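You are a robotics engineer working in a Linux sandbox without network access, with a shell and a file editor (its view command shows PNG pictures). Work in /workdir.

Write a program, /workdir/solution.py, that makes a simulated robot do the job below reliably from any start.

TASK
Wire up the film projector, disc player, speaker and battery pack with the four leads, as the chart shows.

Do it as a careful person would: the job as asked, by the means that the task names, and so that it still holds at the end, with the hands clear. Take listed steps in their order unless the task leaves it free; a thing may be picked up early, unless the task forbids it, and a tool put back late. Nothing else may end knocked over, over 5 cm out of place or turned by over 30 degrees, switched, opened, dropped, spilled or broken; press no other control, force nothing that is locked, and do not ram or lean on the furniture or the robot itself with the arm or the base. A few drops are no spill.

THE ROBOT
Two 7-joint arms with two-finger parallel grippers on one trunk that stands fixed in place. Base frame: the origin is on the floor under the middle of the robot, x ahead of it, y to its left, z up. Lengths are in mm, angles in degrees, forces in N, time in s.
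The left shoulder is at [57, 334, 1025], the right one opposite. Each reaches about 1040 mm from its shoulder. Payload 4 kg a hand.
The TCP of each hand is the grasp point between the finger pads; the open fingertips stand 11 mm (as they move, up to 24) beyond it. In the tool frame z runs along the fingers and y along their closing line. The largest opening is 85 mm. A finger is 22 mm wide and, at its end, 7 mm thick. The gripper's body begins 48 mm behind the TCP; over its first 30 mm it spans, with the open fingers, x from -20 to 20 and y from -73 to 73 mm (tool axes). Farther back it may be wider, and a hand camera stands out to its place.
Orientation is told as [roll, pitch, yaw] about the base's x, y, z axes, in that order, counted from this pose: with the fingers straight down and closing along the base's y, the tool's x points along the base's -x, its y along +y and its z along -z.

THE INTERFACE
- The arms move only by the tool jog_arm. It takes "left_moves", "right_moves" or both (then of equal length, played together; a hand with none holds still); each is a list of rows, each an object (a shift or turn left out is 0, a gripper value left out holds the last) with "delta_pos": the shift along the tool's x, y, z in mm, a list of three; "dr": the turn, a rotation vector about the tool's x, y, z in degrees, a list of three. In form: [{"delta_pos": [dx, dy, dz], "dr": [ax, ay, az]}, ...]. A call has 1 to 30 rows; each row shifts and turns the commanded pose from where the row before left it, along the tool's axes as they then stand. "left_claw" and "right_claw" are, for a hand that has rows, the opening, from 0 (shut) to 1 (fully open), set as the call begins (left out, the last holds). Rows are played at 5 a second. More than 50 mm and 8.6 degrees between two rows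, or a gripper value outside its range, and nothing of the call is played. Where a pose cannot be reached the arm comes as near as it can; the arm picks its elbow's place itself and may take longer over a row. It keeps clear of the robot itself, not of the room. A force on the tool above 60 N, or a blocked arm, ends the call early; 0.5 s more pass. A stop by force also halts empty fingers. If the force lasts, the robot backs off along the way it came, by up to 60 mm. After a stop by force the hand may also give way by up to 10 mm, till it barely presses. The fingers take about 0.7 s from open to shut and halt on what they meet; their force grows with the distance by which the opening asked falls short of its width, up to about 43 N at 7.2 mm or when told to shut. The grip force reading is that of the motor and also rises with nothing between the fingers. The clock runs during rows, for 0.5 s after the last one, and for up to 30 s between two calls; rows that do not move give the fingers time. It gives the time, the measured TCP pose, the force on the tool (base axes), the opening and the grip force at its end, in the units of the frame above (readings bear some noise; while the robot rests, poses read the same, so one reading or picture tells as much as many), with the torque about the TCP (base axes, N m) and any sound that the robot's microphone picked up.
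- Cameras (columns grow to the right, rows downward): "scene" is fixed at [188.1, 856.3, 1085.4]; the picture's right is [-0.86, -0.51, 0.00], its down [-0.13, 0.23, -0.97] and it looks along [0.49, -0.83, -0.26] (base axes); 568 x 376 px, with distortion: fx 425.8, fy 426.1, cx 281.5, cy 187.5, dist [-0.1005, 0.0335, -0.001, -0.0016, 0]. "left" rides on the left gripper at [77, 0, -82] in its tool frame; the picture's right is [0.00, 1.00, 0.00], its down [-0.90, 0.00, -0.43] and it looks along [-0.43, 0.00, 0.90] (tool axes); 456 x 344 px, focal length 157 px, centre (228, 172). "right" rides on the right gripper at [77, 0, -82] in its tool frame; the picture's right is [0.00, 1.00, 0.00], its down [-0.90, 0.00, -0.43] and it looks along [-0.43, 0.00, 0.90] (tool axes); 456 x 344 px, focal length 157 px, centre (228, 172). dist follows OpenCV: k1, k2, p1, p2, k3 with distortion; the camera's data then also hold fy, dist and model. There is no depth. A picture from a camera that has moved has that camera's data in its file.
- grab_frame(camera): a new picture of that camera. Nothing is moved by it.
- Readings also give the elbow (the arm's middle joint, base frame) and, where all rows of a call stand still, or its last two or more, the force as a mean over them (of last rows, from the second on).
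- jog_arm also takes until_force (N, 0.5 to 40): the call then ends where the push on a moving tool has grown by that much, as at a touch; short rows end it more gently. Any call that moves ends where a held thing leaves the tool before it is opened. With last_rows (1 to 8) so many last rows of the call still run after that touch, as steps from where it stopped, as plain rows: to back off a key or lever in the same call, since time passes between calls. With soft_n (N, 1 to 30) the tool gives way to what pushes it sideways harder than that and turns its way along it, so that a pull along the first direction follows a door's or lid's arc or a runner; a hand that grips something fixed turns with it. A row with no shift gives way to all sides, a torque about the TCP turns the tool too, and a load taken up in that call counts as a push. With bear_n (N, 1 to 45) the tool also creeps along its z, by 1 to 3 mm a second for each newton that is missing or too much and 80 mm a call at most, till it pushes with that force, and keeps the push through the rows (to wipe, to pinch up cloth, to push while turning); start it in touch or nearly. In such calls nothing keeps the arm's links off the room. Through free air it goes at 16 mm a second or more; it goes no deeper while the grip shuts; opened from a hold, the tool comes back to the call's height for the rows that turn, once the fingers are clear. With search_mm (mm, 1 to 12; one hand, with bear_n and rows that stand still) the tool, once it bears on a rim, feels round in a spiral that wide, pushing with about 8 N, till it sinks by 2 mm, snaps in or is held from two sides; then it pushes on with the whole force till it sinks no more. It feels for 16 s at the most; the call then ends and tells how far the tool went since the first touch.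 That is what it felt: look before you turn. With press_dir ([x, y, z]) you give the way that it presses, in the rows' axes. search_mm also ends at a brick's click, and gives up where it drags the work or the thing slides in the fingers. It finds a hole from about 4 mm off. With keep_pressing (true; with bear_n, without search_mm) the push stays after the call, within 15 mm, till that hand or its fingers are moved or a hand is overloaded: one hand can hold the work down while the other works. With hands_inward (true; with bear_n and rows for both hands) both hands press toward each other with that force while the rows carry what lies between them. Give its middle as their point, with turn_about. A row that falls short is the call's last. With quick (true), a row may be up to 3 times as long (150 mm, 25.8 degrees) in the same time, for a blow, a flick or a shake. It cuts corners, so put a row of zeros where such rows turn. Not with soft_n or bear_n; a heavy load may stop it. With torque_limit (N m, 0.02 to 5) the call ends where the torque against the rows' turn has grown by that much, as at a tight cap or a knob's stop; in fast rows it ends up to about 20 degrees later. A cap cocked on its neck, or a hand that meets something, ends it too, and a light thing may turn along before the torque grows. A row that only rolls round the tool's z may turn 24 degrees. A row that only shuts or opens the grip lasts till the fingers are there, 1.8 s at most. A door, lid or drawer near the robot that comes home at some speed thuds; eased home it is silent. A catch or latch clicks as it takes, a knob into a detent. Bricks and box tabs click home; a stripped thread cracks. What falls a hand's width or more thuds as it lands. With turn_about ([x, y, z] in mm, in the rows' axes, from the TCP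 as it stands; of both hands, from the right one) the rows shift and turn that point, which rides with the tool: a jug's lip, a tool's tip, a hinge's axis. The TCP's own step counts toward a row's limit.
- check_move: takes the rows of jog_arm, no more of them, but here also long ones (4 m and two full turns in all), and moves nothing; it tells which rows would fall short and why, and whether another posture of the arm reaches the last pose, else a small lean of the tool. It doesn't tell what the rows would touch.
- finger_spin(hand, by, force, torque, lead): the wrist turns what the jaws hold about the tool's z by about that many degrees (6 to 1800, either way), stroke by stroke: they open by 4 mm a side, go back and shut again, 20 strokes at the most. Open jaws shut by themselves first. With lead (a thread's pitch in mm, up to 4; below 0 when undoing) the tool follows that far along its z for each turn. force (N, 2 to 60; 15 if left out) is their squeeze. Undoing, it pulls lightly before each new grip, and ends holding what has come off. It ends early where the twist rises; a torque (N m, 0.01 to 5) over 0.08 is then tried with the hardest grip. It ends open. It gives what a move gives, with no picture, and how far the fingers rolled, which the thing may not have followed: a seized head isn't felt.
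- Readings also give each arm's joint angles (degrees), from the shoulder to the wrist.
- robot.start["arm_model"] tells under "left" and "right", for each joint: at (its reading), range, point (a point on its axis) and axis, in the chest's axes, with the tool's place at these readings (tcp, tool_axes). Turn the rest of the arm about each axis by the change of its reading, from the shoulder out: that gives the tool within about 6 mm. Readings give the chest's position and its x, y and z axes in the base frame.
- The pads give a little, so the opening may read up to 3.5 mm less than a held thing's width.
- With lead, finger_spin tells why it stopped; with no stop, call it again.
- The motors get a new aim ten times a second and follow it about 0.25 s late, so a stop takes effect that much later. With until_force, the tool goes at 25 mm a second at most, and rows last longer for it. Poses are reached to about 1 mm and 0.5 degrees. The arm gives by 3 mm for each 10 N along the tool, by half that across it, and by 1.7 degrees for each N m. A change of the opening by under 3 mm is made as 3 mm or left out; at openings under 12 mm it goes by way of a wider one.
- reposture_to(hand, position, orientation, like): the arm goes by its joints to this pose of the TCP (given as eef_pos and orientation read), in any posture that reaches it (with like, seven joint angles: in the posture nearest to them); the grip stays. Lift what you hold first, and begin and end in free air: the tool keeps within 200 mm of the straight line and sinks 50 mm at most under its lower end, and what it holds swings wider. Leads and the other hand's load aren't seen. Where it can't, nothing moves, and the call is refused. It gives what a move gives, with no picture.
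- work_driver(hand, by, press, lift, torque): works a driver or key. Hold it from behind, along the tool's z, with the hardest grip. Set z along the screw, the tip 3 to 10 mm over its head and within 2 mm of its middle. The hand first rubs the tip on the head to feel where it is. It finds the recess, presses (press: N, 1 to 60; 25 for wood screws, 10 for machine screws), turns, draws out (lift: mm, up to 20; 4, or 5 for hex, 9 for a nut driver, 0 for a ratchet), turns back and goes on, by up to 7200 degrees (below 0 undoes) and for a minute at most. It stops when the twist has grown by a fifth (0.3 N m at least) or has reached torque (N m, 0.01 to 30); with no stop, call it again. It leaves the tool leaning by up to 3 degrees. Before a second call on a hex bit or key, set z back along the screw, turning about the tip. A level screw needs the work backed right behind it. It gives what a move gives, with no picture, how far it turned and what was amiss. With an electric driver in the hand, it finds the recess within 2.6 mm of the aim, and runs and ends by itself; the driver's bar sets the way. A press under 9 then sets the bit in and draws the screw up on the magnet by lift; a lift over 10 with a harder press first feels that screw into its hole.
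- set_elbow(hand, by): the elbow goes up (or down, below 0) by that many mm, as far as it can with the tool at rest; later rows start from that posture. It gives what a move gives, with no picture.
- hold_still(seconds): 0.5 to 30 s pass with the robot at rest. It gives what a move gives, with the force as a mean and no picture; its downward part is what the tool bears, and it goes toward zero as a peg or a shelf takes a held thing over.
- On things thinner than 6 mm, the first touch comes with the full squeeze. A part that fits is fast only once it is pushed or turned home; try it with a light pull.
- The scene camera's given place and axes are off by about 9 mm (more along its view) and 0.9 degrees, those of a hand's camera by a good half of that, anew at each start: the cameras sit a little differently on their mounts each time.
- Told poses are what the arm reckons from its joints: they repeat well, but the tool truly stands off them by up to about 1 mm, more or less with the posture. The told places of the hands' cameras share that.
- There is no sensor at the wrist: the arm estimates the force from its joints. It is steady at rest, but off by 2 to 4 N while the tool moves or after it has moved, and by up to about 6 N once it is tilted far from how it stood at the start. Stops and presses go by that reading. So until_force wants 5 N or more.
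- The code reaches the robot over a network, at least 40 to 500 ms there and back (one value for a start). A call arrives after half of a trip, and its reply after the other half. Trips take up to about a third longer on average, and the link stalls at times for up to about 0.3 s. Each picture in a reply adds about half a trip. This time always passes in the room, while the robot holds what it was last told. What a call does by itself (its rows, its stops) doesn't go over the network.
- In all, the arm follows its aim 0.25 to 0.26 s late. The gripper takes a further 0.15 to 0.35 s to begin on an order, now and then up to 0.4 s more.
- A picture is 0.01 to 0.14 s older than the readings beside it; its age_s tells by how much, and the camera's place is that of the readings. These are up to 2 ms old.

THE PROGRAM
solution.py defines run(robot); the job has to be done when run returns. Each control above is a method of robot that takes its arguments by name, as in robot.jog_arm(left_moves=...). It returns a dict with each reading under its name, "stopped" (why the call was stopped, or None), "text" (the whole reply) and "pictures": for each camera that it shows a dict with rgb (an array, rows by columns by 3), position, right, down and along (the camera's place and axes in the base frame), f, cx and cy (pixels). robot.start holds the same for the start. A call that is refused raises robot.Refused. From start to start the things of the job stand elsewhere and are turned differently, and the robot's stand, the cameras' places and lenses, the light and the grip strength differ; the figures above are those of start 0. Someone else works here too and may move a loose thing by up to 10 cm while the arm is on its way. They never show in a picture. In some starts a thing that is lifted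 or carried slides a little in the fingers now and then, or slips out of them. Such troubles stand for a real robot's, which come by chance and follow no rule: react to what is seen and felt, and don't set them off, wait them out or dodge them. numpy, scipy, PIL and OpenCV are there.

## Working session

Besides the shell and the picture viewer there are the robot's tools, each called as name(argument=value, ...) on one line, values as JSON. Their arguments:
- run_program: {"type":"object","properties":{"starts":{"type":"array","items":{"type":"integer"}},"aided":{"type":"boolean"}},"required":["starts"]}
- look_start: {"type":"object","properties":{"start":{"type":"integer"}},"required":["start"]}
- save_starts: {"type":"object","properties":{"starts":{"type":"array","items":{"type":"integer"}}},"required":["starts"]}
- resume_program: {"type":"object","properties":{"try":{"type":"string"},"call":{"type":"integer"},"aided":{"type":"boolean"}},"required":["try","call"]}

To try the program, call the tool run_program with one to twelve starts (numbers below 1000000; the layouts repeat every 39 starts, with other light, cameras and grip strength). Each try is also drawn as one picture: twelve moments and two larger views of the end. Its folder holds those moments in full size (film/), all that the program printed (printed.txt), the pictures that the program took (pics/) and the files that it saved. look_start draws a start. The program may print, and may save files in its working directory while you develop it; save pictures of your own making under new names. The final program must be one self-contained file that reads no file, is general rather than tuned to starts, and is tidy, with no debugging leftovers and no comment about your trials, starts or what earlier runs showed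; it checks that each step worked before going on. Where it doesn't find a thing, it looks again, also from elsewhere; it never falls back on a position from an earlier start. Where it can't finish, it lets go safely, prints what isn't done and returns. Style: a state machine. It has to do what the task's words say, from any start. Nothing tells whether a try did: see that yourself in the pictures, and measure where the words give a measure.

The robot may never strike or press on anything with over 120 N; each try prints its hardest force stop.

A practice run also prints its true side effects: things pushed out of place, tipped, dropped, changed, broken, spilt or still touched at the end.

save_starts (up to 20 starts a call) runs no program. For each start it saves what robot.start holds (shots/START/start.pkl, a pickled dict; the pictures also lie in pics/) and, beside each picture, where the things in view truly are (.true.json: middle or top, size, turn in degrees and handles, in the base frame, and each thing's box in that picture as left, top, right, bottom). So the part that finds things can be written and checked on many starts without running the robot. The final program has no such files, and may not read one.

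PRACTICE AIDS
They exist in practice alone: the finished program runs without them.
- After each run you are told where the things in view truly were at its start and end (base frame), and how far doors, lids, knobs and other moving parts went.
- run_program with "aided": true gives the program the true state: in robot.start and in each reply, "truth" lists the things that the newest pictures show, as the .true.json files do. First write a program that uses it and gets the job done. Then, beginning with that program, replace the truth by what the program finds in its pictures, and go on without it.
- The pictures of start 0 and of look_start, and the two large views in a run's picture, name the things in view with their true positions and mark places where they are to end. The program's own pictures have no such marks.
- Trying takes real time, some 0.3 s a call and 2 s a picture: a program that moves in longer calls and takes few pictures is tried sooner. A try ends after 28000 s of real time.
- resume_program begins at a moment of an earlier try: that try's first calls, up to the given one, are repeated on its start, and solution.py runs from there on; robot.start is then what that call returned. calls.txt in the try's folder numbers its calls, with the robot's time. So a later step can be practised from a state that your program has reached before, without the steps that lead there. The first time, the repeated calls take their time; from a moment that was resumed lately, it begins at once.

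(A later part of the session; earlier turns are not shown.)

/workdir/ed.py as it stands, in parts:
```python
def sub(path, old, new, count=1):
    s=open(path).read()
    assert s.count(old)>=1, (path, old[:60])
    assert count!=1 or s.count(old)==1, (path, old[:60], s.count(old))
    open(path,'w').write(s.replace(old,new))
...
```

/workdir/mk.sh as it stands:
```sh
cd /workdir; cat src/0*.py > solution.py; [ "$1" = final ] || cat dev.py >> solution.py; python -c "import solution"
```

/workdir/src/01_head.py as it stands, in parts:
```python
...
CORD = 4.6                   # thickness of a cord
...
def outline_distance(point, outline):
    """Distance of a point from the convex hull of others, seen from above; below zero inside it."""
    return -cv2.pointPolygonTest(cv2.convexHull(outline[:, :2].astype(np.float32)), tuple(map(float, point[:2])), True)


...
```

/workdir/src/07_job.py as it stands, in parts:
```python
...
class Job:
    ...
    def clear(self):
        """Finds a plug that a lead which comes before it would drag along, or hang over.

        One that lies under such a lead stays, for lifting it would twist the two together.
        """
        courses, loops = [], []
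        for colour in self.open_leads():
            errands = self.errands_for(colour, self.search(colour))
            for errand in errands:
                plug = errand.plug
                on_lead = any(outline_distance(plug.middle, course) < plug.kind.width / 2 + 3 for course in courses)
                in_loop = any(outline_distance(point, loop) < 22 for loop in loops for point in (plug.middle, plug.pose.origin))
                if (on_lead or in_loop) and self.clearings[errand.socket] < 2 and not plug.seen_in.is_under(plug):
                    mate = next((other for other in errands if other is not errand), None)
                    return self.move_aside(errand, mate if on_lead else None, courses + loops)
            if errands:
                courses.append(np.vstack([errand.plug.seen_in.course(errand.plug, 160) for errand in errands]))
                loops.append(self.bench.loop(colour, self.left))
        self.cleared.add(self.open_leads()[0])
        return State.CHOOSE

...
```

```bash
cd /workdir && cat src/02_view.py src/04_plugs.py; cat sum.py
```

```text
# ---------------------------------------------------------------------------------------------
# Pictures
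# ---------------------------------------------------------------------------------------------


class View:
    """A hand camera's picture. mount holds the camera's shift and turn from its told pose."""
    NEAREST = 10.0

    def __init__(self, picture, hand, opening, mount=None):
        self.rgb = picture["rgb"].astype(np.float32)
        self.focal, self.centre = picture["f"], np.array([picture["cx"], picture["cy"]])
        u, _, vt = np.linalg.svd(np.stack([picture[key] for key in ("right", "down", "along")], 1))
        self.told = Pose(np.array(picture["position"], float), u @ vt)
        self.hand, self.calibrated = hand, mount is not None
        self.camera = self.mounted(mount) if self.calibrated else self.told
        fingers = [hand.outer(solid) for solid in finger_solids(opening)]
        self.clear = 1.0 - self.covered(fingers, margin=0 if self.calibrated else 10)

    def mounted(self, mount):
        return self.told.moved(*mount[:3]).turned(mount[3:])

    def project(self, points, camera=None):
        seen = (camera or self.camera).inner(points)
        return self.centre + self.focal * seen[..., :2] / np.maximum(seen[..., 2:], 1e-3)

    def pixel_size(self, point):
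        return self.camera.inner(point)[2] / self.focal

    def on_plane(self, pixels, plane):
        """Where the pixels' rays meet the plane x = 0 of a pose."""
        rays = np.concatenate([(pixels - self.centre) / self.focal, np.ones(pixels.shape[:-1] + (1,))], -1)
        rays = rays @ self.camera.axes.T @ plane.axes
        eye = plane.inner(self.camera.origin)
        return eye - rays * (eye[0] / rays[..., :1])

    def sample(self, image, points):
        """The image's values at a two-dimensional array of points; zero outside the picture."""
        pixels = np.clip(self.project(points), -9, 9999).astype(np.float32)
        return cv2.remap(image, pixels[..., 0], pixels[..., 1], cv2.INTER_LINEAR)

    def covered(self, solids, margin):
        """The pixels that these convex solids cover, widened by a margin."""
        mask = np.zeros(self.rgb.shape[:2], np.uint8)
        for corners in solids:
            depth = self.camera.inner(corners)[:, 2] - self.NEAREST
            cuts = [a + (b - a) * p / (p - q) for a, p in zip(corners, depth) if p > 0
                    for b, q in zip(corners[depth < 0], depth[depth < 0])]
            if depth.max() > 0:
                pixels = self.project(np.vstack([corners[depth > 0], *cuts]))
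                cv2.fillConvexPoly(mask, cv2.convexHull(np.round(16 * pixels).astype(np.int32)), 1, shift=4)
        return cv2.dilate(mask, np.ones((2 * margin + 1,) * 2, np.uint8)).astype(np.float32)


def face_points(face, lefts, heights):
    """Points on a device's face, as rows of heights and columns of distances to the left."""
    return face.outer(grid((0,), heights, lefts)[:, (0, 2, 1)].reshape(len(heights), len(lefts), 3))


# ---------------------------------------------------------------------------------------------
# Finding the plugs
# ---------------------------------------------------------------------------------------------


@dataclass(frozen=True)
class Plug:
    kind: PlugKind
    pose: Pose
    score: float = 1.0
    seen_in: "LeadView" = None

    @property
    def middle(self):
        return self.pose.outer((-self.kind.length / 2, 0, 0))

    @property
    def sleeve(self):
        return self.pose.outer((-self.kind.length - SLEEVE / 2, 0, 0))

    def holds(self, point):
        """Whether the point is on or next to it, seen from above."""
        x, y, _ = self.pose.inner(point)
        return -self.kind.length - SLEEVE - 6 < x < self.kind.pin and abs(y) < 9

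    def is_like(self, other):
        return self.kind is other.kind and np.linalg.norm(self.middle - other.middle) < 25 and \
            abs(wrap(self.pose.yaw - other.pose.yaw)) < 45

    def solids(self):
        """Corner points of its body and of its sleeve."""
        return [self.pose.outer(points) for points in plug_solids(self.kind)]

    def pin_solid(self):
        across, up = np.array(self.kind.hole) / 2
        return self.pose.outer(grid((0, self.kind.pin), (-across, across), (-up, up)))

    def cord_solid(self):
        """The space in which its cord may run on."""
        end = -self.kind.length - SLEEVE
        return self.pose.outer(np.vstack([grid((end,), (-4, 4), (0,)), grid((end - 20,), (-16, 16), (-5, 5))]))


@functools.cache
def plug_solids(kind):
    def ring(x, across, up, rounding):
        angles = np.radians(np.arange(11.25, 360, 22.5))
        y, z = np.cos(angles), np.sin(angles)
        return np.stack([np.full_like(y, x), np.sign(y) * (across - rounding) + rounding * y,
                         np.sign(z) * (up - rounding) + rounding * z], 1)

    across, up = kind.width / 2, kind.height / 2
    rounding = up if kind.is_round else 2.0
    body = [ring(x, across, up, rounding) for x in (-1, 1 - kind.length)]
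    body += [ring(x, across - 1, up - 1, rounding - 1) for x in (0, -kind.length)]
    sleeve = [ring(-kind.length, 3.7, 3.7, 3.7), ring(-kind.length - SLEEVE, 2.8, 2.8, 2.8)]
    return np.vstack(body), np.vstack(sleeve)


class LeadView:
    """A view told apart by colour: shares[colour] is the share of each pixel that this lead covers."""

    def __init__(self, view, table, hidden, front):
        self.view, self.table = view, table
        self.open = view.clear * (1.0 - view.covered(hidden, margin=1))
        around = grid(front + span(-190, -10, 5), view.camera.origin[1] + span(-150, 150, 5), (table,))[None]
        wood = view.sample(view.rgb, around)[view.sample(self.open, around) > 0.99]
        wood = np.median(wood if len(wood) > 50 else view.rgb[:120].reshape(-1, 3), axis=0)
        self.rgb = (cv2.GaussianBlur(view.rgb, (0, 0), 0.6) * (TABLE_RGB / wood)).astype(np.float32)
        self.shares = self._unmix(self.rgb)

    @staticmethod
    def _unmix(rgb):
        """Explains each pixel as a mix of the table's colour and of one lead's, in any light."""
        shares, errors = {}, {}
        for colour, lead in LEAD_RGB.items():
            basis = np.array([TABLE_RGB, lead], float)
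            parts = rgb @ np.linalg.pinv(basis)
            parts[..., 0] = np.maximum(parts[..., 0], -0.25 * parts[..., 1])
            errors[colour] = np.linalg.norm(rgb - parts @ basis, axis=-1)
            shares[colour] = np.clip(parts[..., 1] / np.maximum(parts.sum(-1), 0.25), 0, 1)
            if colour == "white":
                shares[colour] *= np.clip(parts.sum(-1) / 0.4, 0, 1)
        rivals = {"white": ("red", "green"), "blue": ("red", "green"),
                  "red": ("white", "blue", "green"), "green": ("white", "blue", "red")}
        for colour, others in rivals.items():
            shares[colour] *= errors[colour] <= np.min([errors[other] for other in others], axis=0) + 2.0
        # White is a mix of blue and the table's colour, too: only the core of a blue thing tells them apart.
        near = {colour: cv2.dilate((shares[colour] > 0.62).astype(np.uint8), np.ones((5, 5), np.uint8))
                for colour in ("blue", "red", "green")}
        shares["white"] *= 1 - np.max(list(near.values()), axis=0)
        shares["blue"] *= near["blue"]
        return {colour: share.astype(np.float32) for colour, share in shares.items()}

    def others(self, colour):
        return np.max([share for other, share in self.shares.items() if other != colour], axis=0)

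    def follow_cord(self, plug, length):
        """Poses every few mm along a plug's cord, each with how surely it shows there (0 to 1)."""
        step, turns = 5.0, np.arange(-30, 31, 3)
        own, others = self.shares[plug.kind.colour] * self.open, self.others(plug.kind.colour)
        pose = level_pose(*plug.pose.outer((-plug.kind.length - SLEEVE, 0, 0))[:2], self.table + CORD / 2, plug.pose.yaw)
        trail = []
        for _ in range(int(length / step)):
            ways = [pose.turned((0, 0, turn)) for turn in turns]
            fan = np.array([way.outer(grid((-step, -2 * step), (-1.2, 0, 1.2), (0,))) for way in ways])
            shows = self.view.sample(own, fan).mean(1)
            best = np.argmax(shows - 0.002 * abs(turns))
            hidden = np.maximum(self.view.sample(others, fan), 1 - self.view.sample(self.open, fan))[best].max()
            pose = ways[best].moved(-step)
            trail.append((pose, max(min(1.0, shows[best] / 0.5), 0.7 * hidden)))
        return trail

    def cord(self, plug, length):
        """Poses every few mm along a plug's cord, as far as it shows within that length."""
        trail = self.follow_cord(plug, length)
        shown = [k + 1 for k, (_, sure) in enumerate(trail) if sure >= 0.5]
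        end = next((a for a, b in itertools.pairwise([0, *shown, np.inf]) if b - a > 3))
        return [pose for pose, _ in trail[:end]]

    def course(self, plug, length):
        """Points close together along the middle of a plug and of its cord."""
        knots = [plug.pose.origin, plug.sleeve] + [pose.origin for pose in self.cord(plug, length)]
        return np.vstack([np.linspace(a, b, int(np.linalg.norm(b - a)) + 1) for a, b in itertools.pairwise(knots)])

    def hidden(self, colour, points):
        """At how many of these points on a lead another one shows."""
        is_white = (self.rgb / LEAD_RGB["white"]).min(-1) > 0.62
        others = np.max([share for other, share in self.shares.items() if other not in (colour, "white")], axis=0)
        others = np.where(is_white, colour != "white", others) * self.open
        return (self.view.sample(others.astype(np.float32), points[None]) > 0.4).sum()

    def is_under(self, plug):
        """Whether another lead lies on a plug or on the nearer part of its cord."""
        return self.hidden(plug.kind.colour, self.course(plug, 170)[4:]) > 1

    def cord_ends(self, kind, xs, ys):
        """Likely poses of such plugs on the table, the best first, within these evenly spaced ranges."""
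        step = xs[1] - xs[0]
        points = grid(xs, ys, (self.table + kind.height / 2,)).reshape(len(xs), len(ys), 3)
        own = self.view.sample(self.shares[kind.colour] * self.open, points)
        crossing = cv2.dilate((self.others(kind.colour) * self.open > 0.5).astype(np.float32), np.ones((3, 3)))
        maybe = np.maximum(own, 0.7 * self.view.sample(crossing, points))
        axis = step * np.arange(-int(44 / step), int(44 / step) + 1)
        cells = grid(axis, axis, (0,)).reshape(len(axis), len(axis), 3)
        half, end, yaws, scores = kind.width / 2, kind.length / 2, np.arange(0, 360, 15), []

        def mean(image, zone):
            return cv2.filter2D(image, -1, (zone / zone.sum()).astype(np.float32), borderType=cv2.BORDER_CONSTANT)

        for yaw in yaws:
            x, y, _ = np.moveaxis(cells @ euler(0, 0, yaw), -1, 0)
            inside = (abs(x) < end - 2) & (abs(y) < half - 1)
            body = np.minimum(mean(maybe, inside), 2 * mean(own, inside))
            cord = mean(maybe, (abs(x + end + 12) < 8) & (abs(y) < 2.5))
            ahead = mean(own, (abs(x - end - 18) < 7) & (abs(y) < half + 2))
            beside = mean(own, (abs(x) < end + 8) & (abs(abs(y) - half - 9) < 3))
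            scores.append(body * (0.6 + 0.4 * cord) - 0.9 * ahead - 0.7 * beside)
        best, yaws = np.max(scores, axis=0), yaws[np.argmax(scores, axis=0)]
        poses = []
        while len(poses) < 7 and best.max() > 0.35:
            cell = np.unravel_index(best.argmax(), best.shape)
            poses.append(level_pose(*points[cell], yaws[cell]).moved(end))
            best[np.linalg.norm(points - points[cell], axis=-1) < 14] = 0
        return poses

    def credit(self, plug):
        """From 0.5 to 1: how well a cord shows behind the plug, and a bright pin before a round one."""
        cord = np.mean([sure for _, sure in self.follow_cord(plug, 20)])
        tip = plug.pose.outer(grid(span(3, plug.kind.pin + 2, 1), span(-2, 2, 1), (0,)))[None]
        pin = self.view.sample(self.shares["white"] * self.open, tip).max() / 0.3 if plug.kind.is_round else 1.0
        return (0.6 + 0.4 * cord) * (0.85 + 0.15 * min(1.0, pin))


class Outline:
    """Compares the outline of a plug, near a given pose, with a view."""
    BLEED, BLUR = 0.45, 1.2      # pixels by which a colour spreads beyond its edge, and over which it fades

    def __init__(self, leads, plug, width=5):
        self.view, self.kind = leads.view, plug.kind
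        doubtful = [plug.cord_solid()] + ([plug.pin_solid()] if plug.kind.colour == "white" else [])
        inside = self.view.covered(plug.solids(), 0)
        used = self.view.covered(plug.solids(), width) * leads.open
        self.seen = (inside * used).sum() / max(inside.sum(), 1)
        used *= (1 - self.view.covered(doubtful, 1) * (1 - inside)) * (leads.others(plug.kind.colour) < 0.4)
        self.bare = (inside * used).sum() / max(self.seen * inside.sum(), 1)         # not under another lead
        self.pixels = np.argwhere(used > 0)[:, ::-1].astype(float)
        self.shares = leads.shares[plug.kind.colour][used > 0]
        core = leads.shares[plug.kind.colour][inside * used > 0]
        self.shares = np.minimum(1.0, self.shares / max(0.7, np.median(core) if len(core) else 1.0))

    def drawn(self, pose):
        depth = np.inf
        for points in plug_solids(self.kind):
            corners = self.view.project(pose.outer(points))
            corners = corners[cv2.convexHull(corners.astype(np.float32), returnPoints=False).ravel()]
            edges = np.roll(corners, -1, axis=0) - corners
            normals = edges[:, ::-1] * (1, -1) / (np.linalg.norm(edges, axis=1, keepdims=True) + 1e-9)
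            depth = np.minimum(depth, (self.pixels @ normals.T - (corners * normals).sum(1)).max(1))
        return 0.5 - 0.5 * np.tanh((depth - self.BLEED) / self.BLUR)

    def misfit(self, pose):
        return self.drawn(pose) - self.shares

    def overlap(self, pose):
        """From 0 to 1: how well the outline and the pixels of the lead's colour agree."""
        drawn = self.drawn(pose)
        return np.minimum(drawn, self.shares).sum() / (np.maximum(drawn, self.shares).sum() + 5.0)


def fit_plug(leads, plug, doubt=(10.0, 10.0, 30.0)):
    """Fits a level plug to a view. doubt: how far it may be off lengthwise, sideways and in yaw."""
    middle, half = Pose(plug.middle, plug.pose.axes), plug.kind.length / 2

    def pose_for(change):
        return middle.moved(*change[:2]).turned((0, 0, change[2])).moved(half)

    change = np.zeros(3)
    for width in (6, 4):
        outline = Outline(leads, plug, width)
        if len(outline.pixels) < 30:
            return replace(plug, score=0.0)
        change = least_squares(lambda c: np.concatenate([outline.misfit(pose_for(c)), 0.5 * c / doubt]), change,
                               loss="soft_l1", f_scale=0.4, xtol=1e-3, ftol=1e-4, max_nfev=25).x
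        plug = replace(plug, pose=pose_for(change))
    return replace(plug, score=outline.overlap(plug.pose) * min(1.0, 3 * outline.seen) * min(1.0, 2 * outline.bare))


def distinct(plugs):
    """The plugs, the best first, without those that lie where a better one of their colour does."""
    kept = []
    for plug in sorted(plugs, key=lambda p: -p.score):
        if not any(other.kind.colour == plug.kind.colour and other.holds(plug.middle) for other in kept):
            kept.append(plug)
    return kept


def find_plugs(leads, kinds, xs, ys, duds=()):
    """The plugs of these kinds that lie on the table within the ranges, other than the duds."""
    fits = [fit_plug(leads, Plug(kind, pose, seen_in=leads)) for kind in kinds for pose in leads.cord_ends(kind, xs, ys)]
    fits = [replace(plug, score=plug.score * leads.credit(plug)) for plug in fits if plug.score > 0.5]
    return distinct([plug for plug in fits if plug.score > 0.56 and not any(plug.is_like(dud) for dud in duds)])


class HoldPicture:
    """How the rear and the front of a held plug look to the hand's camera, to tell when it slides."""
    SLACK, FINE = 7, 4       # pixels that are searched, and steps to a pixel

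    def __init__(self, leads, plug):
        view, kind = leads.view, plug.kind
        light = cv2.GaussianBlur(np.log(view.rgb.mean(2) + 20), (0, 0), 0.7)
        marks = ((np.sqrt(abs(cv2.Sobel(light, -1, 0, 1))), (-kind.length, 0, kind.height / 4), 7, 0.55),
                 (leads.shares[kind.colour], (0, 0, kind.height / 2), 4, 0.35))
        self.patches = []
        for image, point, rows, breadth in marks:
            across = np.linspace(-breadth, breadth, 21) * kind.width
            down = np.arange(-(rows + self.SLACK) * self.FINE, (rows + self.SLACK) * self.FINE + 1) / self.FINE
            pixels = (view.project(plug.pose.outer(point)) + grid(down, across)[:, ::-1]).astype(np.float32)
            self.patches.append(cv2.remap(image, pixels.reshape(len(down), -1, 2), None, cv2.INTER_LINEAR))

    def slides(self, later):
        """By how many pixels the rear and the front have moved in a later picture."""
        slack, slides = self.SLACK * self.FINE, []
        for before, now in zip(self.patches, later.patches):
            likeness = cv2.matchTemplate(now, before[slack:-slack], cv2.TM_CCOEFF_NORMED).ravel()
            slides.append((likeness.argmax() - slack) / self.FINE if likeness.max() > 0.3 else self.SLACK)
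        return np.array(slides)


import glob,sys,re,collections
for f in sorted(glob.glob(f'runs/{sys.argv[1]}_start*/dev.txt')):
    L=open(f).read().splitlines()
    ev=collections.Counter(l for l in L if not l.startswith('  #') and 'plugged in' not in l)
    print(f.split('/')[1], L[-1][-12:], '|', L[-2][:60])
    for l,c in ev.items(): print('    ',c,l[:110])
    for l in L:
        if 'SHORT' in l or 'SNAG' in l or 'HEARD' in l or ('#press' in l and ('FAIL' in l or 'stopped' in l)): print('      ',l[3:int(sys.argv[2]) if len(sys.argv)>2 else 170])
```

```bash
cd /workdir && cat t29.py && cat ed.py && ls runs | tail -8 && nproc && df -h . | tail -1
```

```text
from dv import *
import re,os,sys
from PIL import Image
tiles=[]
for s in map(int,sys.argv[1:]):
    runs=[r for r in sorted(glob.glob(f'runs/0[12]*_start{s}')) if os.path.exists(r+'/dev.txt') and os.path.exists(r+'/v001.pkl')]
    r=runs[-1]; m=[re.search(r'v(\d+)',l)[1] for l in open(r+'/dev.txt') if '#calibrate' in l]
    d=load(r[5:],int(m[0])+1); v=d['v']; b=d['bench']; A=d['A']; f=b.faces[PROJECTOR].origin
    L=b.leads_in(v,A); xs,ys=b.front+np.arange(-340,70,2.),v.hand.origin[1]+np.arange(-270,271,2.)
    pts=grid(f[0]+20-1.5*np.arange(200),f[1]+270-1.5*np.arange(330),(742,)).reshape(200,330,3)
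    im=np.ascontiguousarray(np.clip(v.sample(v.rgb,pts),0,255).astype(np.uint8))
    px=lambda p:np.stack([(f[1]+270-p[...,1])/1.5,(f[0]+20-p[...,0])/1.5],-1).round().astype(np.int32)
    red=find_plugs(L,[BARREL],xs,ys)[:2]
    course=np.vstack([L.course(p,160) for p in red]); loop=b.loop('red',A)
    for o in (course,loop): cv2.polylines(im,[cv2.convexHull(px(o))],True,(255,255,255),1)
    for k in (HDMI,JACK):
        P=sorted(find_plugs(L,[k],xs,ys)[:2],key=lambda p:-p.middle[1])
        for p in P:
            on,inl=outline_distance(p.middle,course)<k.width/2+3,min(outline_distance(q,loop) for q in (p.middle,p.pose.origin))<22; und=L.is_under(p)
            cv2.putText(im,'o'*on+'l'*inl+'U'*int(und),tuple(map(int,px(p.middle)+(8,0))),0,0.5,(255,255,0),1)
            if (on or inl) and not und:
                t=time.time(); sp=Clutter(p,b).free_spot(p.middle[0],p.middle[1]+on*(75 if k is HDMI else -75),[course,loop,b.loop('white',A),b.loop('green',A)] if k is HDMI else [course,loop])
                cv2.arrowedLine(im,tuple(map(int,px(p.middle))),tuple(map(int,px(sp))),(0,255,255),1)
    cv2.putText(im,str(s),(5,20),0,0.7,(255,255,0),2); tiles.append(im)
while len(tiles)%4: tiles.append(0*tiles[0])
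Image.fromarray(np.vstack([np.hstack(tiles[i:i+4]) for i in range(0,len(tiles),4)])).save('tmp/m.png')
def sub(path, old, new, count=1):
    s=open(path).read()
    assert s.count(old)>=1, (path, old[:60])
    assert count!=1 or s.count(old)==1, (path, old[:60], s.count(old))
    open(path,'w').write(s.replace(old,new))
def between(path, a, b, new):
    s=open(path).read(); i=s.index(a); j=s.index(b,i) if b else len(s)
    open(path,'w').write(s[:i]+new+s[j:])
H,V,D,P,A,G,J=('src/%s.py'%n for n in ('01_head','02_view','03_devices','04_plugs','05_arm','06_grasp','07_job'))
021_start31
021_start33
022_start13
022_start15
022_start20
022_start26
022_start33
022_start36
2
/dev/vda        252G  7.2G   74G   9% /
```

```bash
cd /workdir && python - <<'E'
from ed import *
sub(J,'''                on_lead = any(outline_distance(plug.middle, course) < plug.kind.width / 2 + 3 for course in courses)
''','''                on_lead = any(outline_distance(plug.middle, course) < plug.kind.width / 2 + 3
                              or outline_distance(plug.sleeve, course) < CORD for course in courses)
''')
E
sh mk.sh && python -c "import solution"
```

```text
(no output)
```

run_program(starts=[15,33,20,16,29,12,31,2,4,18,35,22], aided=true)

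```text
start 15: the program ran to its end; ended at 540 s after 407 calls; force stops 0; side effects: none; picture: runs/023_start15/film.png
truly, at the start (base frame, mm): white lead middle [516.0, 391.0, 742.0]; white plug middle [624.0, 432.0, 744.0], turned -107.0 degrees; white plug middle [585.0, 297.0, 745.0], turned -107.0 degrees; blue lead middle [535.0, 79.0, 743.0]; blue plug middle [629.0, 221.0, 746.0], turned -85.0 degrees; blue plug middle [653.0, -47.0, 746.0], turned -87.0 degrees; red lead middle [555.0, -39.0, 742.0]; red plug middle [647.0, -8.0, 746.0], turned -99.0 degrees; red plug middle [634.0, -97.0, 746.0], turned -99.0 degrees; green lead middle [605.0, -295.0, 742.0]; green plug middle [677.0, -221.0, 745.0], turned -73.0 degrees; green plug middle [706.0, -317.0, 745.0], turned -73.0 degrees; battery pack middle [780.0, 228.0, 788.0], turned -90.0 degrees
truly, at the end (base frame, mm): white lead middle [624.0, 374.0, 757.0]; white plug middle [715.0, 465.0, 776.0], turned -90.0 degrees; white plug middle [686.0, 260.0, 776.0], turned -90.0 degrees; blue lead middle [627.0, 212.0, 753.0]; blue plug middle [716.0, 375.0, 776.0], turned -90.0 degrees; blue plug middle [716.0, 38.0, 776.0], turned -91.0 degrees; red lead middle [617.0, 141.0, 761.0]; red plug middle [686.0, 194.0, 776.0], turned -89.0 degrees; red plug middle [715.0, 101.0, 775.0], turned -89.0 degrees; green lead middle [630.0, -149.0, 761.0]; green plug middle [717.0, -89.0, 776.0], turned -90.0 degrees; green plug middle [718.0, -215.0, 776.0], turned -90.0 degrees
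All four leads are plugged in.

start 33: the program ran to its end; ended at 764 s after 440 calls; force stops 0; side effects: none; picture: runs/023_start33/film.png
truly, at the start (base frame, mm): white lead middle [545.0, 341.0, 742.0]; white plug middle [644.0, 400.0, 744.0], turned -96.0 degrees; white plug middle [630.0, 261.0, 745.0], turned -96.0 degrees; blue lead middle [513.0, -59.0, 743.0]; blue plug middle [568.0, 100.0, 746.0], turned -70.0 degrees; blue plug middle [661.0, -153.0, 746.0], turned -73.0 degrees; red lead middle [562.0, -159.0, 742.0]; red plug middle [646.0, -107.0, 746.0], turned -85.0 degrees; red plug middle [651.0, -197.0, 746.0], turned -87.0 degrees; green lead middle [502.0, -317.0, 742.0]; green plug middle [562.0, -233.0, 745.0], turned -64.0 degrees; green plug middle [605.0, -323.0, 745.0], turned -64.0 degrees; speaker middle [810.0, -315.0, 825.0], turned -90.0 degrees; film projector middle [821.0, -95.0, 788.0], turned -90.0 degrees
truly, at the end (base frame, mm): white lead middle [633.0, 266.0, 758.0]; white plug middle [715.0, 365.0, 776.0], turned -90.0 degrees; white plug middle [716.0, 164.0, 776.0], turned -90.0 degrees; blue lead middle [629.0, 107.0, 754.0]; blue plug middle [716.0, 275.0, 776.0], turned -89.0 degrees; blue plug middle [716.0, -63.0, 776.0], turned -90.0 degrees; red lead middle [631.0, 51.0, 762.0]; red plug middle [716.0, 97.0, 776.0], turned -90.0 degrees; red plug middle [715.0, 0.0, 776.0], turned -90.0 degrees; green lead middle [630.0, -252.0, 763.0]; green plug middle [718.0, -190.0, 776.0], turned -90.0 degrees; green plug middle [718.0, -315.0, 776.0], turned -90.0 degrees
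All four leads are plugged in.

start 20: the program ran to its end; ended at 619 s after 476 calls; force stops 0; side effects: none; picture: runs/023_start20/film.png
truly, at the start (base frame, mm): white lead middle [436.0, 209.0, 741.0]; white plug middle [480.0, 316.0, 744.0], turned -60.0 degrees; white plug middle [552.0, 196.0, 745.0], turned -60.0 degrees; blue lead middle [489.0, -25.0, 742.0]; blue plug middle [575.0, 123.0, 746.0], turned -83.0 degrees; blue plug middle [610.0, -145.0, 746.0], turned -82.0 degrees; red lead middle [524.0, -234.0, 742.0]; red plug middle [613.0, -195.0, 746.0], turned -94.0 degrees; red plug middle [606.0, -285.0, 746.0], turned -94.0 degrees; green lead middle [443.0, -265.0, 743.0]; green plug middle [537.0, -229.0, 746.0], turned -96.0 degrees; green plug middle [529.0, -322.0, 745.0], turned -98.0 degrees
truly, at the end (base frame, mm): white lead middle [583.0, 264.0, 759.0]; white plug middle [665.0, 365.0, 776.0], turned -90.0 degrees; white plug middle [666.0, 163.0, 776.0], turned -90.0 degrees; blue lead middle [578.0, 107.0, 753.0]; blue plug middle [665.0, 275.0, 776.0], turned -90.0 degrees; blue plug middle [666.0, -62.0, 776.0], turned -90.0 degrees; red lead middle [581.0, 52.0, 760.0]; red plug middle [667.0, 97.0, 776.0], turned -90.0 degrees; red plug middle [665.0, 1.0, 776.0], turned -89.0 degrees; green lead middle [581.0, -249.0, 761.0]; green plug middle [667.0, -189.0, 776.0], turned -90.0 degrees; green plug middle [669.0, -315.0, 776.0], turned -90.0 degrees
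All four leads are plugged in.

start 16: the program ran to its end; ended at 5198 s after 2889 calls; force stops 0; side effects: fp blue lead a on the floor; fp blue lead b on the floor; picture: runs/023_start16/film.png
truly, at the start (base frame, mm): white lead middle [585.0, 305.0, 742.0]; white plug middle [681.0, 370.0, 744.0], turned -93.0 degrees; white plug middle [674.0, 230.0, 745.0], turned -93.0 degrees; blue lead middle [531.0, -28.0, 743.0]; blue plug middle [613.0, 122.0, 746.0], turned -81.0 degrees; blue plug middle [655.0, -145.0, 746.0], turned -81.0 degrees; red lead middle [573.0, -158.0, 742.0]; red plug middle [656.0, -108.0, 746.0], turned -87.0 degrees; red plug middle [662.0, -198.0, 746.0], turned -87.0 degrees; green lead middle [568.0, -397.0, 742.0]; green plug middle [654.0, -340.0, 745.0], turned -86.0 degrees; green plug middle [662.0, -440.0, 745.0], turned -86.0 degrees; battery pack middle [786.0, 28.0, 788.0], turned -86.0 degrees
truly, at the end (base frame, mm): white lead middle [621.0, 161.0, 759.0]; white plug middle [715.0, 265.0, 776.0], turned -90.0 degrees; white plug middle [689.0, 55.0, 776.0], turned -87.0 degrees; blue lead middle [533.0, 60.0, 2.0]; blue plug middle [468.0, -55.0, 6.0], turned 93.0 degrees; blue plug middle [429.0, 63.0, 6.0], turned 164.0 degrees; red lead middle [620.0, -62.0, 762.0]; red plug middle [694.0, -11.0, 776.0], turned -86.0 degrees; red plug middle [715.0, -100.0, 776.0], turned -90.0 degrees; green lead middle [630.0, -353.0, 764.0]; green plug middle [717.0, -290.0, 776.0], turned -90.0 degrees; green plug middle [718.0, -415.0, 776.0], turned -90.0 degrees; red hoop middle [695.0, 787.0, 750.0], turned -90.0 degrees; speaker middle [810.0, -415.0, 825.0], turned -90.0 degrees
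Not done: VIDEO OUT of the disc player is empty
Not done: VIDEO IN of the film projector is empty

start 29: the program ran to its end; ended at 658 s after 435 calls; force stops 0; side effects: none; picture: runs/023_start29/film.png
truly, at the start (base frame, mm): white lead middle [534.0, 291.0, 742.0]; white plug middle [615.0, 374.0, 744.0], turned -82.0 degrees; white plug middle [636.0, 236.0, 745.0], turned -82.0 degrees; blue lead middle [446.0, 83.0, 740.0]; blue plug middle [579.0, 190.0, 746.0], turned -103.0 degrees; blue plug middle [514.0, -77.0, 747.0], turned -106.0 degrees; red lead middle [533.0, -58.0, 742.0]; red plug middle [608.0, 4.0, 746.0], turned -78.0 degrees; red plug middle [627.0, -84.0, 746.0], turned -78.0 degrees; green lead middle [466.0, -323.0, 742.0]; green plug middle [526.0, -240.0, 745.0], turned -65.0 degrees; green plug middle [569.0, -330.0, 745.0], turned -65.0 degrees; battery pack middle [760.0, 130.0, 788.0], turned -90.0 degrees; speaker middle [735.0, -314.0, 825.0], turned -90.0 degrees
truly, at the end (base frame, mm): white lead middle [583.0, 264.0, 758.0]; white plug middle [665.0, 365.0, 776.0], turned -90.0 degrees; white plug middle [665.0, 164.0, 776.0], turned -90.0 degrees; blue lead middle [578.0, 108.0, 754.0]; blue plug middle [666.0, 275.0, 776.0], turned -89.0 degrees; blue plug middle [666.0, -63.0, 776.0], turned -90.0 degrees; red lead middle [581.0, 51.0, 763.0]; red plug middle [665.0, 97.0, 776.0], turned -90.0 degrees; red plug middle [666.0, 0.0, 776.0], turned -90.0 degrees; green lead middle [569.0, -247.0, 763.0]; green plug middle [669.0, -190.0, 776.0], turned -90.0 degrees; green plug middle [644.0, -314.0, 776.0], turned -90.0 degrees; speaker middle [737.0, -314.0, 825.0], turned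 -90.0 degrees
All four leads are plugged in.

start 12: the program ran to its end; ended at 571 s after 409 calls; force stops 0; side effects: none; picture: runs/023_start12/film.png
truly, at the start (base frame, mm): white lead middle [411.0, 301.0, 739.0]; white plug middle [488.0, 388.0, 744.0], turned -79.0 degrees; white plug middle [515.0, 250.0, 745.0], turned -79.0 degrees; blue lead middle [444.0, 7.0, 739.0]; blue plug middle [564.0, 130.0, 746.0], turned -96.0 degrees; blue plug middle [534.0, -139.0, 747.0], turned -97.0 degrees; red lead middle [544.0, -162.0, 742.0]; red plug middle [637.0, -134.0, 746.0], turned -101.0 degrees; red plug middle [620.0, -223.0, 746.0], turned -101.0 degrees; green lead middle [489.0, -357.0, 742.0]; green plug middle [564.0, -286.0, 745.0], turned -76.0 degrees; green plug middle [589.0, -383.0, 745.0], turned -76.0 degrees; speaker middle [760.0, -315.0, 825.0], turned -90.0 degrees; film projector middle [771.0, -95.0, 788.0], turned -90.0 degrees; battery pack middle [760.0, 130.0, 788.0], turned -90.0 degrees
truly, at the end (base frame, mm): white lead middle [583.0, 264.0, 756.0]; white plug middle [665.0, 366.0, 776.0], turned -89.0 degrees; white plug middle [665.0, 164.0, 776.0], turned -92.0 degrees; blue lead middle [578.0, 108.0, 753.0]; blue plug middle [666.0, 276.0, 776.0], turned -90.0 degrees; blue plug middle [666.0, -63.0, 776.0], turned -90.0 degrees; red lead middle [581.0, 49.0, 761.0]; red plug middle [666.0, 97.0, 776.0], turned -90.0 degrees; red plug middle [666.0, 0.0, 776.0], turned -89.0 degrees; green lead middle [580.0, -250.0, 763.0]; green plug middle [668.0, -190.0, 776.0], turned -90.0 degrees; green plug middle [667.0, -315.0, 776.0], turned -90.0 degrees
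All four leads are plugged in.

start 31: the program ran to its end; ended at 643 s after 429 calls; force stops 0; side effects: none; picture: runs/023_start31/film.png
truly, at the start (base frame, mm): white lead middle [435.0, 365.0, 741.0]; white plug middle [534.0, 424.0, 744.0], turned -97.0 degrees; white plug middle [519.0, 285.0, 745.0], turned -97.0 degrees; blue lead middle [429.0, -15.0, 735.0]; blue plug middle [516.0, 131.0, 746.0], turned -84.0 degrees; blue plug middle [549.0, -138.0, 747.0], turned -84.0 degrees; red lead middle [541.0, -131.0, 742.0]; red plug middle [626.0, -84.0, 746.0], turned -88.0 degrees; red plug middle [628.0, -174.0, 746.0], turned -88.0 degrees; green lead middle [451.0, -243.0, 742.0]; green plug middle [554.0, -241.0, 745.0], turned -118.0 degrees; green plug middle [508.0, -329.0, 745.0], turned -118.0 degrees
truly, at the end (base frame, mm): white lead middle [583.0, 264.0, 758.0]; white plug middle [665.0, 363.0, 776.0], turned -89.0 degrees; white plug middle [666.0, 163.0, 776.0], turned -90.0 degrees; blue lead middle [578.0, 107.0, 753.0]; blue plug middle [666.0, 273.0, 776.0], turned -91.0 degrees; blue plug middle [666.0, -62.0, 776.0], turned -90.0 degrees; red lead middle [581.0, 51.0, 762.0]; red plug middle [666.0, 97.0, 776.0], turned -90.0 degrees; red plug middle [665.0, 1.0, 776.0], turned -90.0 degrees; green lead middle [580.0, -249.0, 761.0]; green plug middle [668.0, -189.0, 776.0], turned -90.0 degrees; green plug middle [667.0, -315.0, 776.0], turned -89.0 degrees
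All four leads are plugged in.

start 2: the program ran to its end; ended at 635 s after 451 calls; force stops 0; side effects: none; picture: runs/023_start2/film.png
truly, at the start (base frame, mm): white lead middle [512.0, 346.0, 742.0]; white plug middle [597.0, 424.0, 744.0], turned -85.0 degrees; white plug middle [611.0, 285.0, 745.0], turned -85.0 degrees; blue lead middle [450.0, -26.0, 741.0]; blue plug middle [569.0, 96.0, 746.0], turned -96.0 degrees; blue plug middle [539.0, -172.0, 746.0], turned -96.0 degrees; red lead middle [524.0, -23.0, 742.0]; red plug middle [621.0, -18.0, 746.0], turned -114.0 degrees; red plug middle [584.0, -100.0, 746.0], turned -114.0 degrees; green lead middle [527.0, -287.0, 742.0]; green plug middle [627.0, -261.0, 745.0], turned -104.0 degrees; green plug middle [602.0, -358.0, 745.0], turned -104.0 degrees; battery pack middle [760.0, 130.0, 788.0], turned -90.0 degrees; disc player middle [760.0, 320.0, 774.0], turned -90.0 degrees
truly, at the end (base frame, mm): white lead middle [583.0, 265.0, 757.0]; white plug middle [665.0, 364.0, 776.0], turned -88.0 degrees; white plug middle [665.0, 164.0, 776.0], turned -91.0 degrees; blue lead middle [579.0, 108.0, 753.0]; blue plug middle [666.0, 275.0, 776.0], turned -91.0 degrees; blue plug middle [666.0, -63.0, 776.0], turned -90.0 degrees; red lead middle [581.0, 50.0, 761.0]; red plug middle [664.0, 97.0, 776.0], turned -90.0 degrees; red plug middle [666.0, 0.0, 776.0], turned -90.0 degrees; green lead middle [581.0, -250.0, 762.0]; green plug middle [669.0, -190.0, 776.0], turned -90.0 degrees
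All four leads are plugged in.

start 4: the program ran to its end; ended at 648 s after 459 calls; force stops 0; side effects: none; picture: runs/023_start4/film.png
truly, at the start (base frame, mm): white lead middle [604.0, 434.0, 742.0]; white plug middle [715.0, 469.0, 744.0], turned -110.0 degrees; white plug middle [668.0, 337.0, 745.0], turned -110.0 degrees; blue lead middle [505.0, 70.0, 741.0]; blue plug middle [601.0, 212.0, 746.0], turned -86.0 degrees; blue plug middle [619.0, -58.0, 746.0], turned -86.0 degrees; red lead middle [581.0, -163.0, 744.0]; red plug middle [659.0, -104.0, 746.0], turned -81.0 degrees; red plug middle [674.0, -193.0, 746.0], turned -81.0 degrees; green lead middle [577.0, -190.0, 742.0]; green plug middle [671.0, -145.0, 745.0], turned -92.0 degrees; green plug middle [663.0, -244.0, 745.0], turned -93.0 degrees
truly, at the end (base frame, mm): white lead middle [632.0, 261.0, 756.0]; white plug middle [715.0, 365.0, 776.0], turned -90.0 degrees; white plug middle [714.0, 162.0, 776.0], turned -91.0 degrees; blue lead middle [620.0, 102.0, 755.0]; blue plug middle [716.0, 275.0, 776.0], turned -90.0 degrees; blue plug middle [716.0, -62.0, 776.0], turned -90.0 degrees; red lead middle [636.0, 66.0, 759.0]; red plug middle [716.0, 96.0, 776.0], turned -90.0 degrees; red plug middle [716.0, 0.0, 776.0], turned -89.0 degrees; green lead middle [631.0, -255.0, 761.0]; green plug middle [717.0, -189.0, 776.0], turned -90.0 degrees; green plug middle [719.0, -315.0, 776.0], turned -90.0 degrees
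All four leads are plugged in.

start 18: the program ran to its end; ended at 719 s after 455 calls; force stops 0; side effects: none; picture: runs/023_start18/film.png
truly, at the start (base frame, mm): white lead middle [495.0, 260.0, 742.0]; white plug middle [610.0, 273.0, 744.0], turned -121.0 degrees; white plug middle [539.0, 152.0, 745.0], turned -121.0 degrees; blue lead middle [530.0, 3.0, 742.0]; blue plug middle [659.0, 129.0, 746.0], turned -100.0 degrees; blue plug middle [611.0, -137.0, 746.0], turned -100.0 degrees; red lead middle [571.0, -265.0, 742.0]; red plug middle [652.0, -210.0, 746.0], turned -83.0 degrees; red plug middle [663.0, -299.0, 746.0], turned -83.0 degrees; green lead middle [544.0, -354.0, 744.0]; green plug middle [586.0, -259.0, 746.0], turned -53.0 degrees; green plug middle [650.0, -346.0, 745.0], turned -57.0 degrees; speaker middle [810.0, -415.0, 825.0], turned -90.0 degrees; battery pack middle [789.0, 31.0, 788.0], turned -90.0 degrees
truly, at the end (base frame, mm): white lead middle [622.0, 168.0, 756.0]; white plug middle [713.0, 265.0, 776.0], turned -89.0 degrees; white plug middle [694.0, 64.0, 776.0], turned -90.0 degrees; blue lead middle [626.0, 0.0, 758.0]; blue plug middle [716.0, 175.0, 776.0], turned -88.0 degrees; blue plug middle [716.0, -163.0, 775.0], turned -91.0 degrees; red lead middle [620.0, -55.0, 763.0]; red plug middle [694.0, -2.0, 776.0], turned -90.0 degrees; red plug middle [715.0, -100.0, 776.0], turned -90.0 degrees; green lead middle [630.0, -353.0, 763.0]; green plug middle [718.0, -290.0, 776.0], turned -90.0 degrees; green plug middle [717.0, -415.0, 776.0], turned -90.0 degrees; speaker middle [810.0, -415.0, 825.0], turned -90.0 degrees
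All four leads are plugged in.

start 35: the program ran to its end; ended at 782 s after 492 calls; force stops 0; side effects: none; picture: runs/023_start35/film.png
truly, at the start (base frame, mm): white lead middle [481.0, 235.0, 742.0]; white plug middle [567.0, 313.0, 744.0], turned -85.0 degrees; white plug middle [580.0, 174.0, 745.0], turned -85.0 degrees; blue lead middle [458.0, 58.0, 743.0]; blue plug middle [502.0, 224.0, 747.0], turned -66.0 degrees; blue plug middle [608.0, -24.0, 746.0], turned -66.0 degrees; red lead middle [527.0, -159.0, 742.0]; red plug middle [616.0, -119.0, 746.0], turned -93.0 degrees; red plug middle [611.0, -208.0, 746.0], turned -93.0 degrees; green lead middle [519.0, -209.0, 744.0]; green plug middle [611.0, -161.0, 745.0], turned -89.0 degrees; green plug middle [608.0, -260.0, 745.0], turned -92.0 degrees; speaker middle [760.0, -315.0, 825.0], turned -90.0 degrees; film projector middle [771.0, -95.0, 788.0], turned -90.0 degrees; battery pack middle [760.0, 130.0, 788.0], turned -90.0 degrees
truly, at the end (base frame, mm): white lead middle [583.0, 266.0, 758.0]; white plug middle [665.0, 365.0, 776.0], turned -90.0 degrees; white plug middle [665.0, 164.0, 776.0], turned -92.0 degrees; blue lead middle [579.0, 107.0, 754.0]; blue plug middle [666.0, 275.0, 776.0], turned -90.0 degrees; blue plug middle [666.0, -63.0, 776.0], turned -90.0 degrees; red lead middle [581.0, 51.0, 761.0]; red plug middle [666.0, 97.0, 776.0], turned -90.0 degrees; red plug middle [665.0, 0.0, 776.0], turned -90.0 degrees; green lead middle [581.0, -253.0, 763.0]; green plug middle [669.0, -190.0, 776.0], turned -90.0 degrees; green plug middle [668.0, -315.0, 776.0], turned -90.0 degrees
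All four leads are plugged in.

start 22: the program ran to its end; ended at 662 s after 424 calls; force stops 0; side effects: none; picture: runs/023_start22/film.png
truly, at the start (base frame, mm): white lead middle [458.0, 337.0, 742.0]; white plug middle [567.0, 375.0, 744.0], turned -108.0 degrees; white plug middle [525.0, 242.0, 745.0], turned -108.0 degrees; blue lead middle [449.0, 18.0, 741.0]; blue plug middle [519.0, 173.0, 746.0], turned -77.0 degrees; blue plug middle [582.0, -89.0, 746.0], turned -77.0 degrees; red lead middle [553.0, -95.0, 744.0]; red plug middle [639.0, -49.0, 746.0], turned -90.0 degrees; red plug middle [639.0, -139.0, 746.0], turned -90.0 degrees; green lead middle [441.0, -193.0, 742.0]; green plug middle [543.0, -201.0, 745.0], turned -124.0 degrees; green plug middle [488.0, -285.0, 745.0], turned -124.0 degrees; speaker middle [760.0, -365.0, 825.0], turned -90.0 degrees; film projector middle [771.0, -145.0, 788.0], turned -90.0 degrees; battery pack middle [760.0, 80.0, 788.0], turned -90.0 degrees
truly, at the end (base frame, mm): white lead middle [583.0, 215.0, 758.0]; white plug middle [665.0, 315.0, 776.0], turned -90.0 degrees; white plug middle [666.0, 114.0, 776.0], turned -90.0 degrees; blue lead middle [579.0, 58.0, 753.0]; blue plug middle [666.0, 226.0, 776.0], turned -90.0 degrees; blue plug middle [665.0, -113.0, 776.0], turned -91.0 degrees; red lead middle [581.0, 0.0, 761.0]; red plug middle [665.0, 48.0, 776.0], turned -90.0 degrees; red plug middle [666.0, -50.0, 776.0], turned -89.0 degrees; green lead middle [581.0, -305.0, 761.0]; green plug middle [667.0, -240.0, 776.0], turned -90.0 degrees; green plug middle [668.0, -365.0, 776.0], turned -90.0 degrees; speaker middle [761.0, -365.0, 825.0],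 turned -90.0 degrees
All four leads are plugged in.
```

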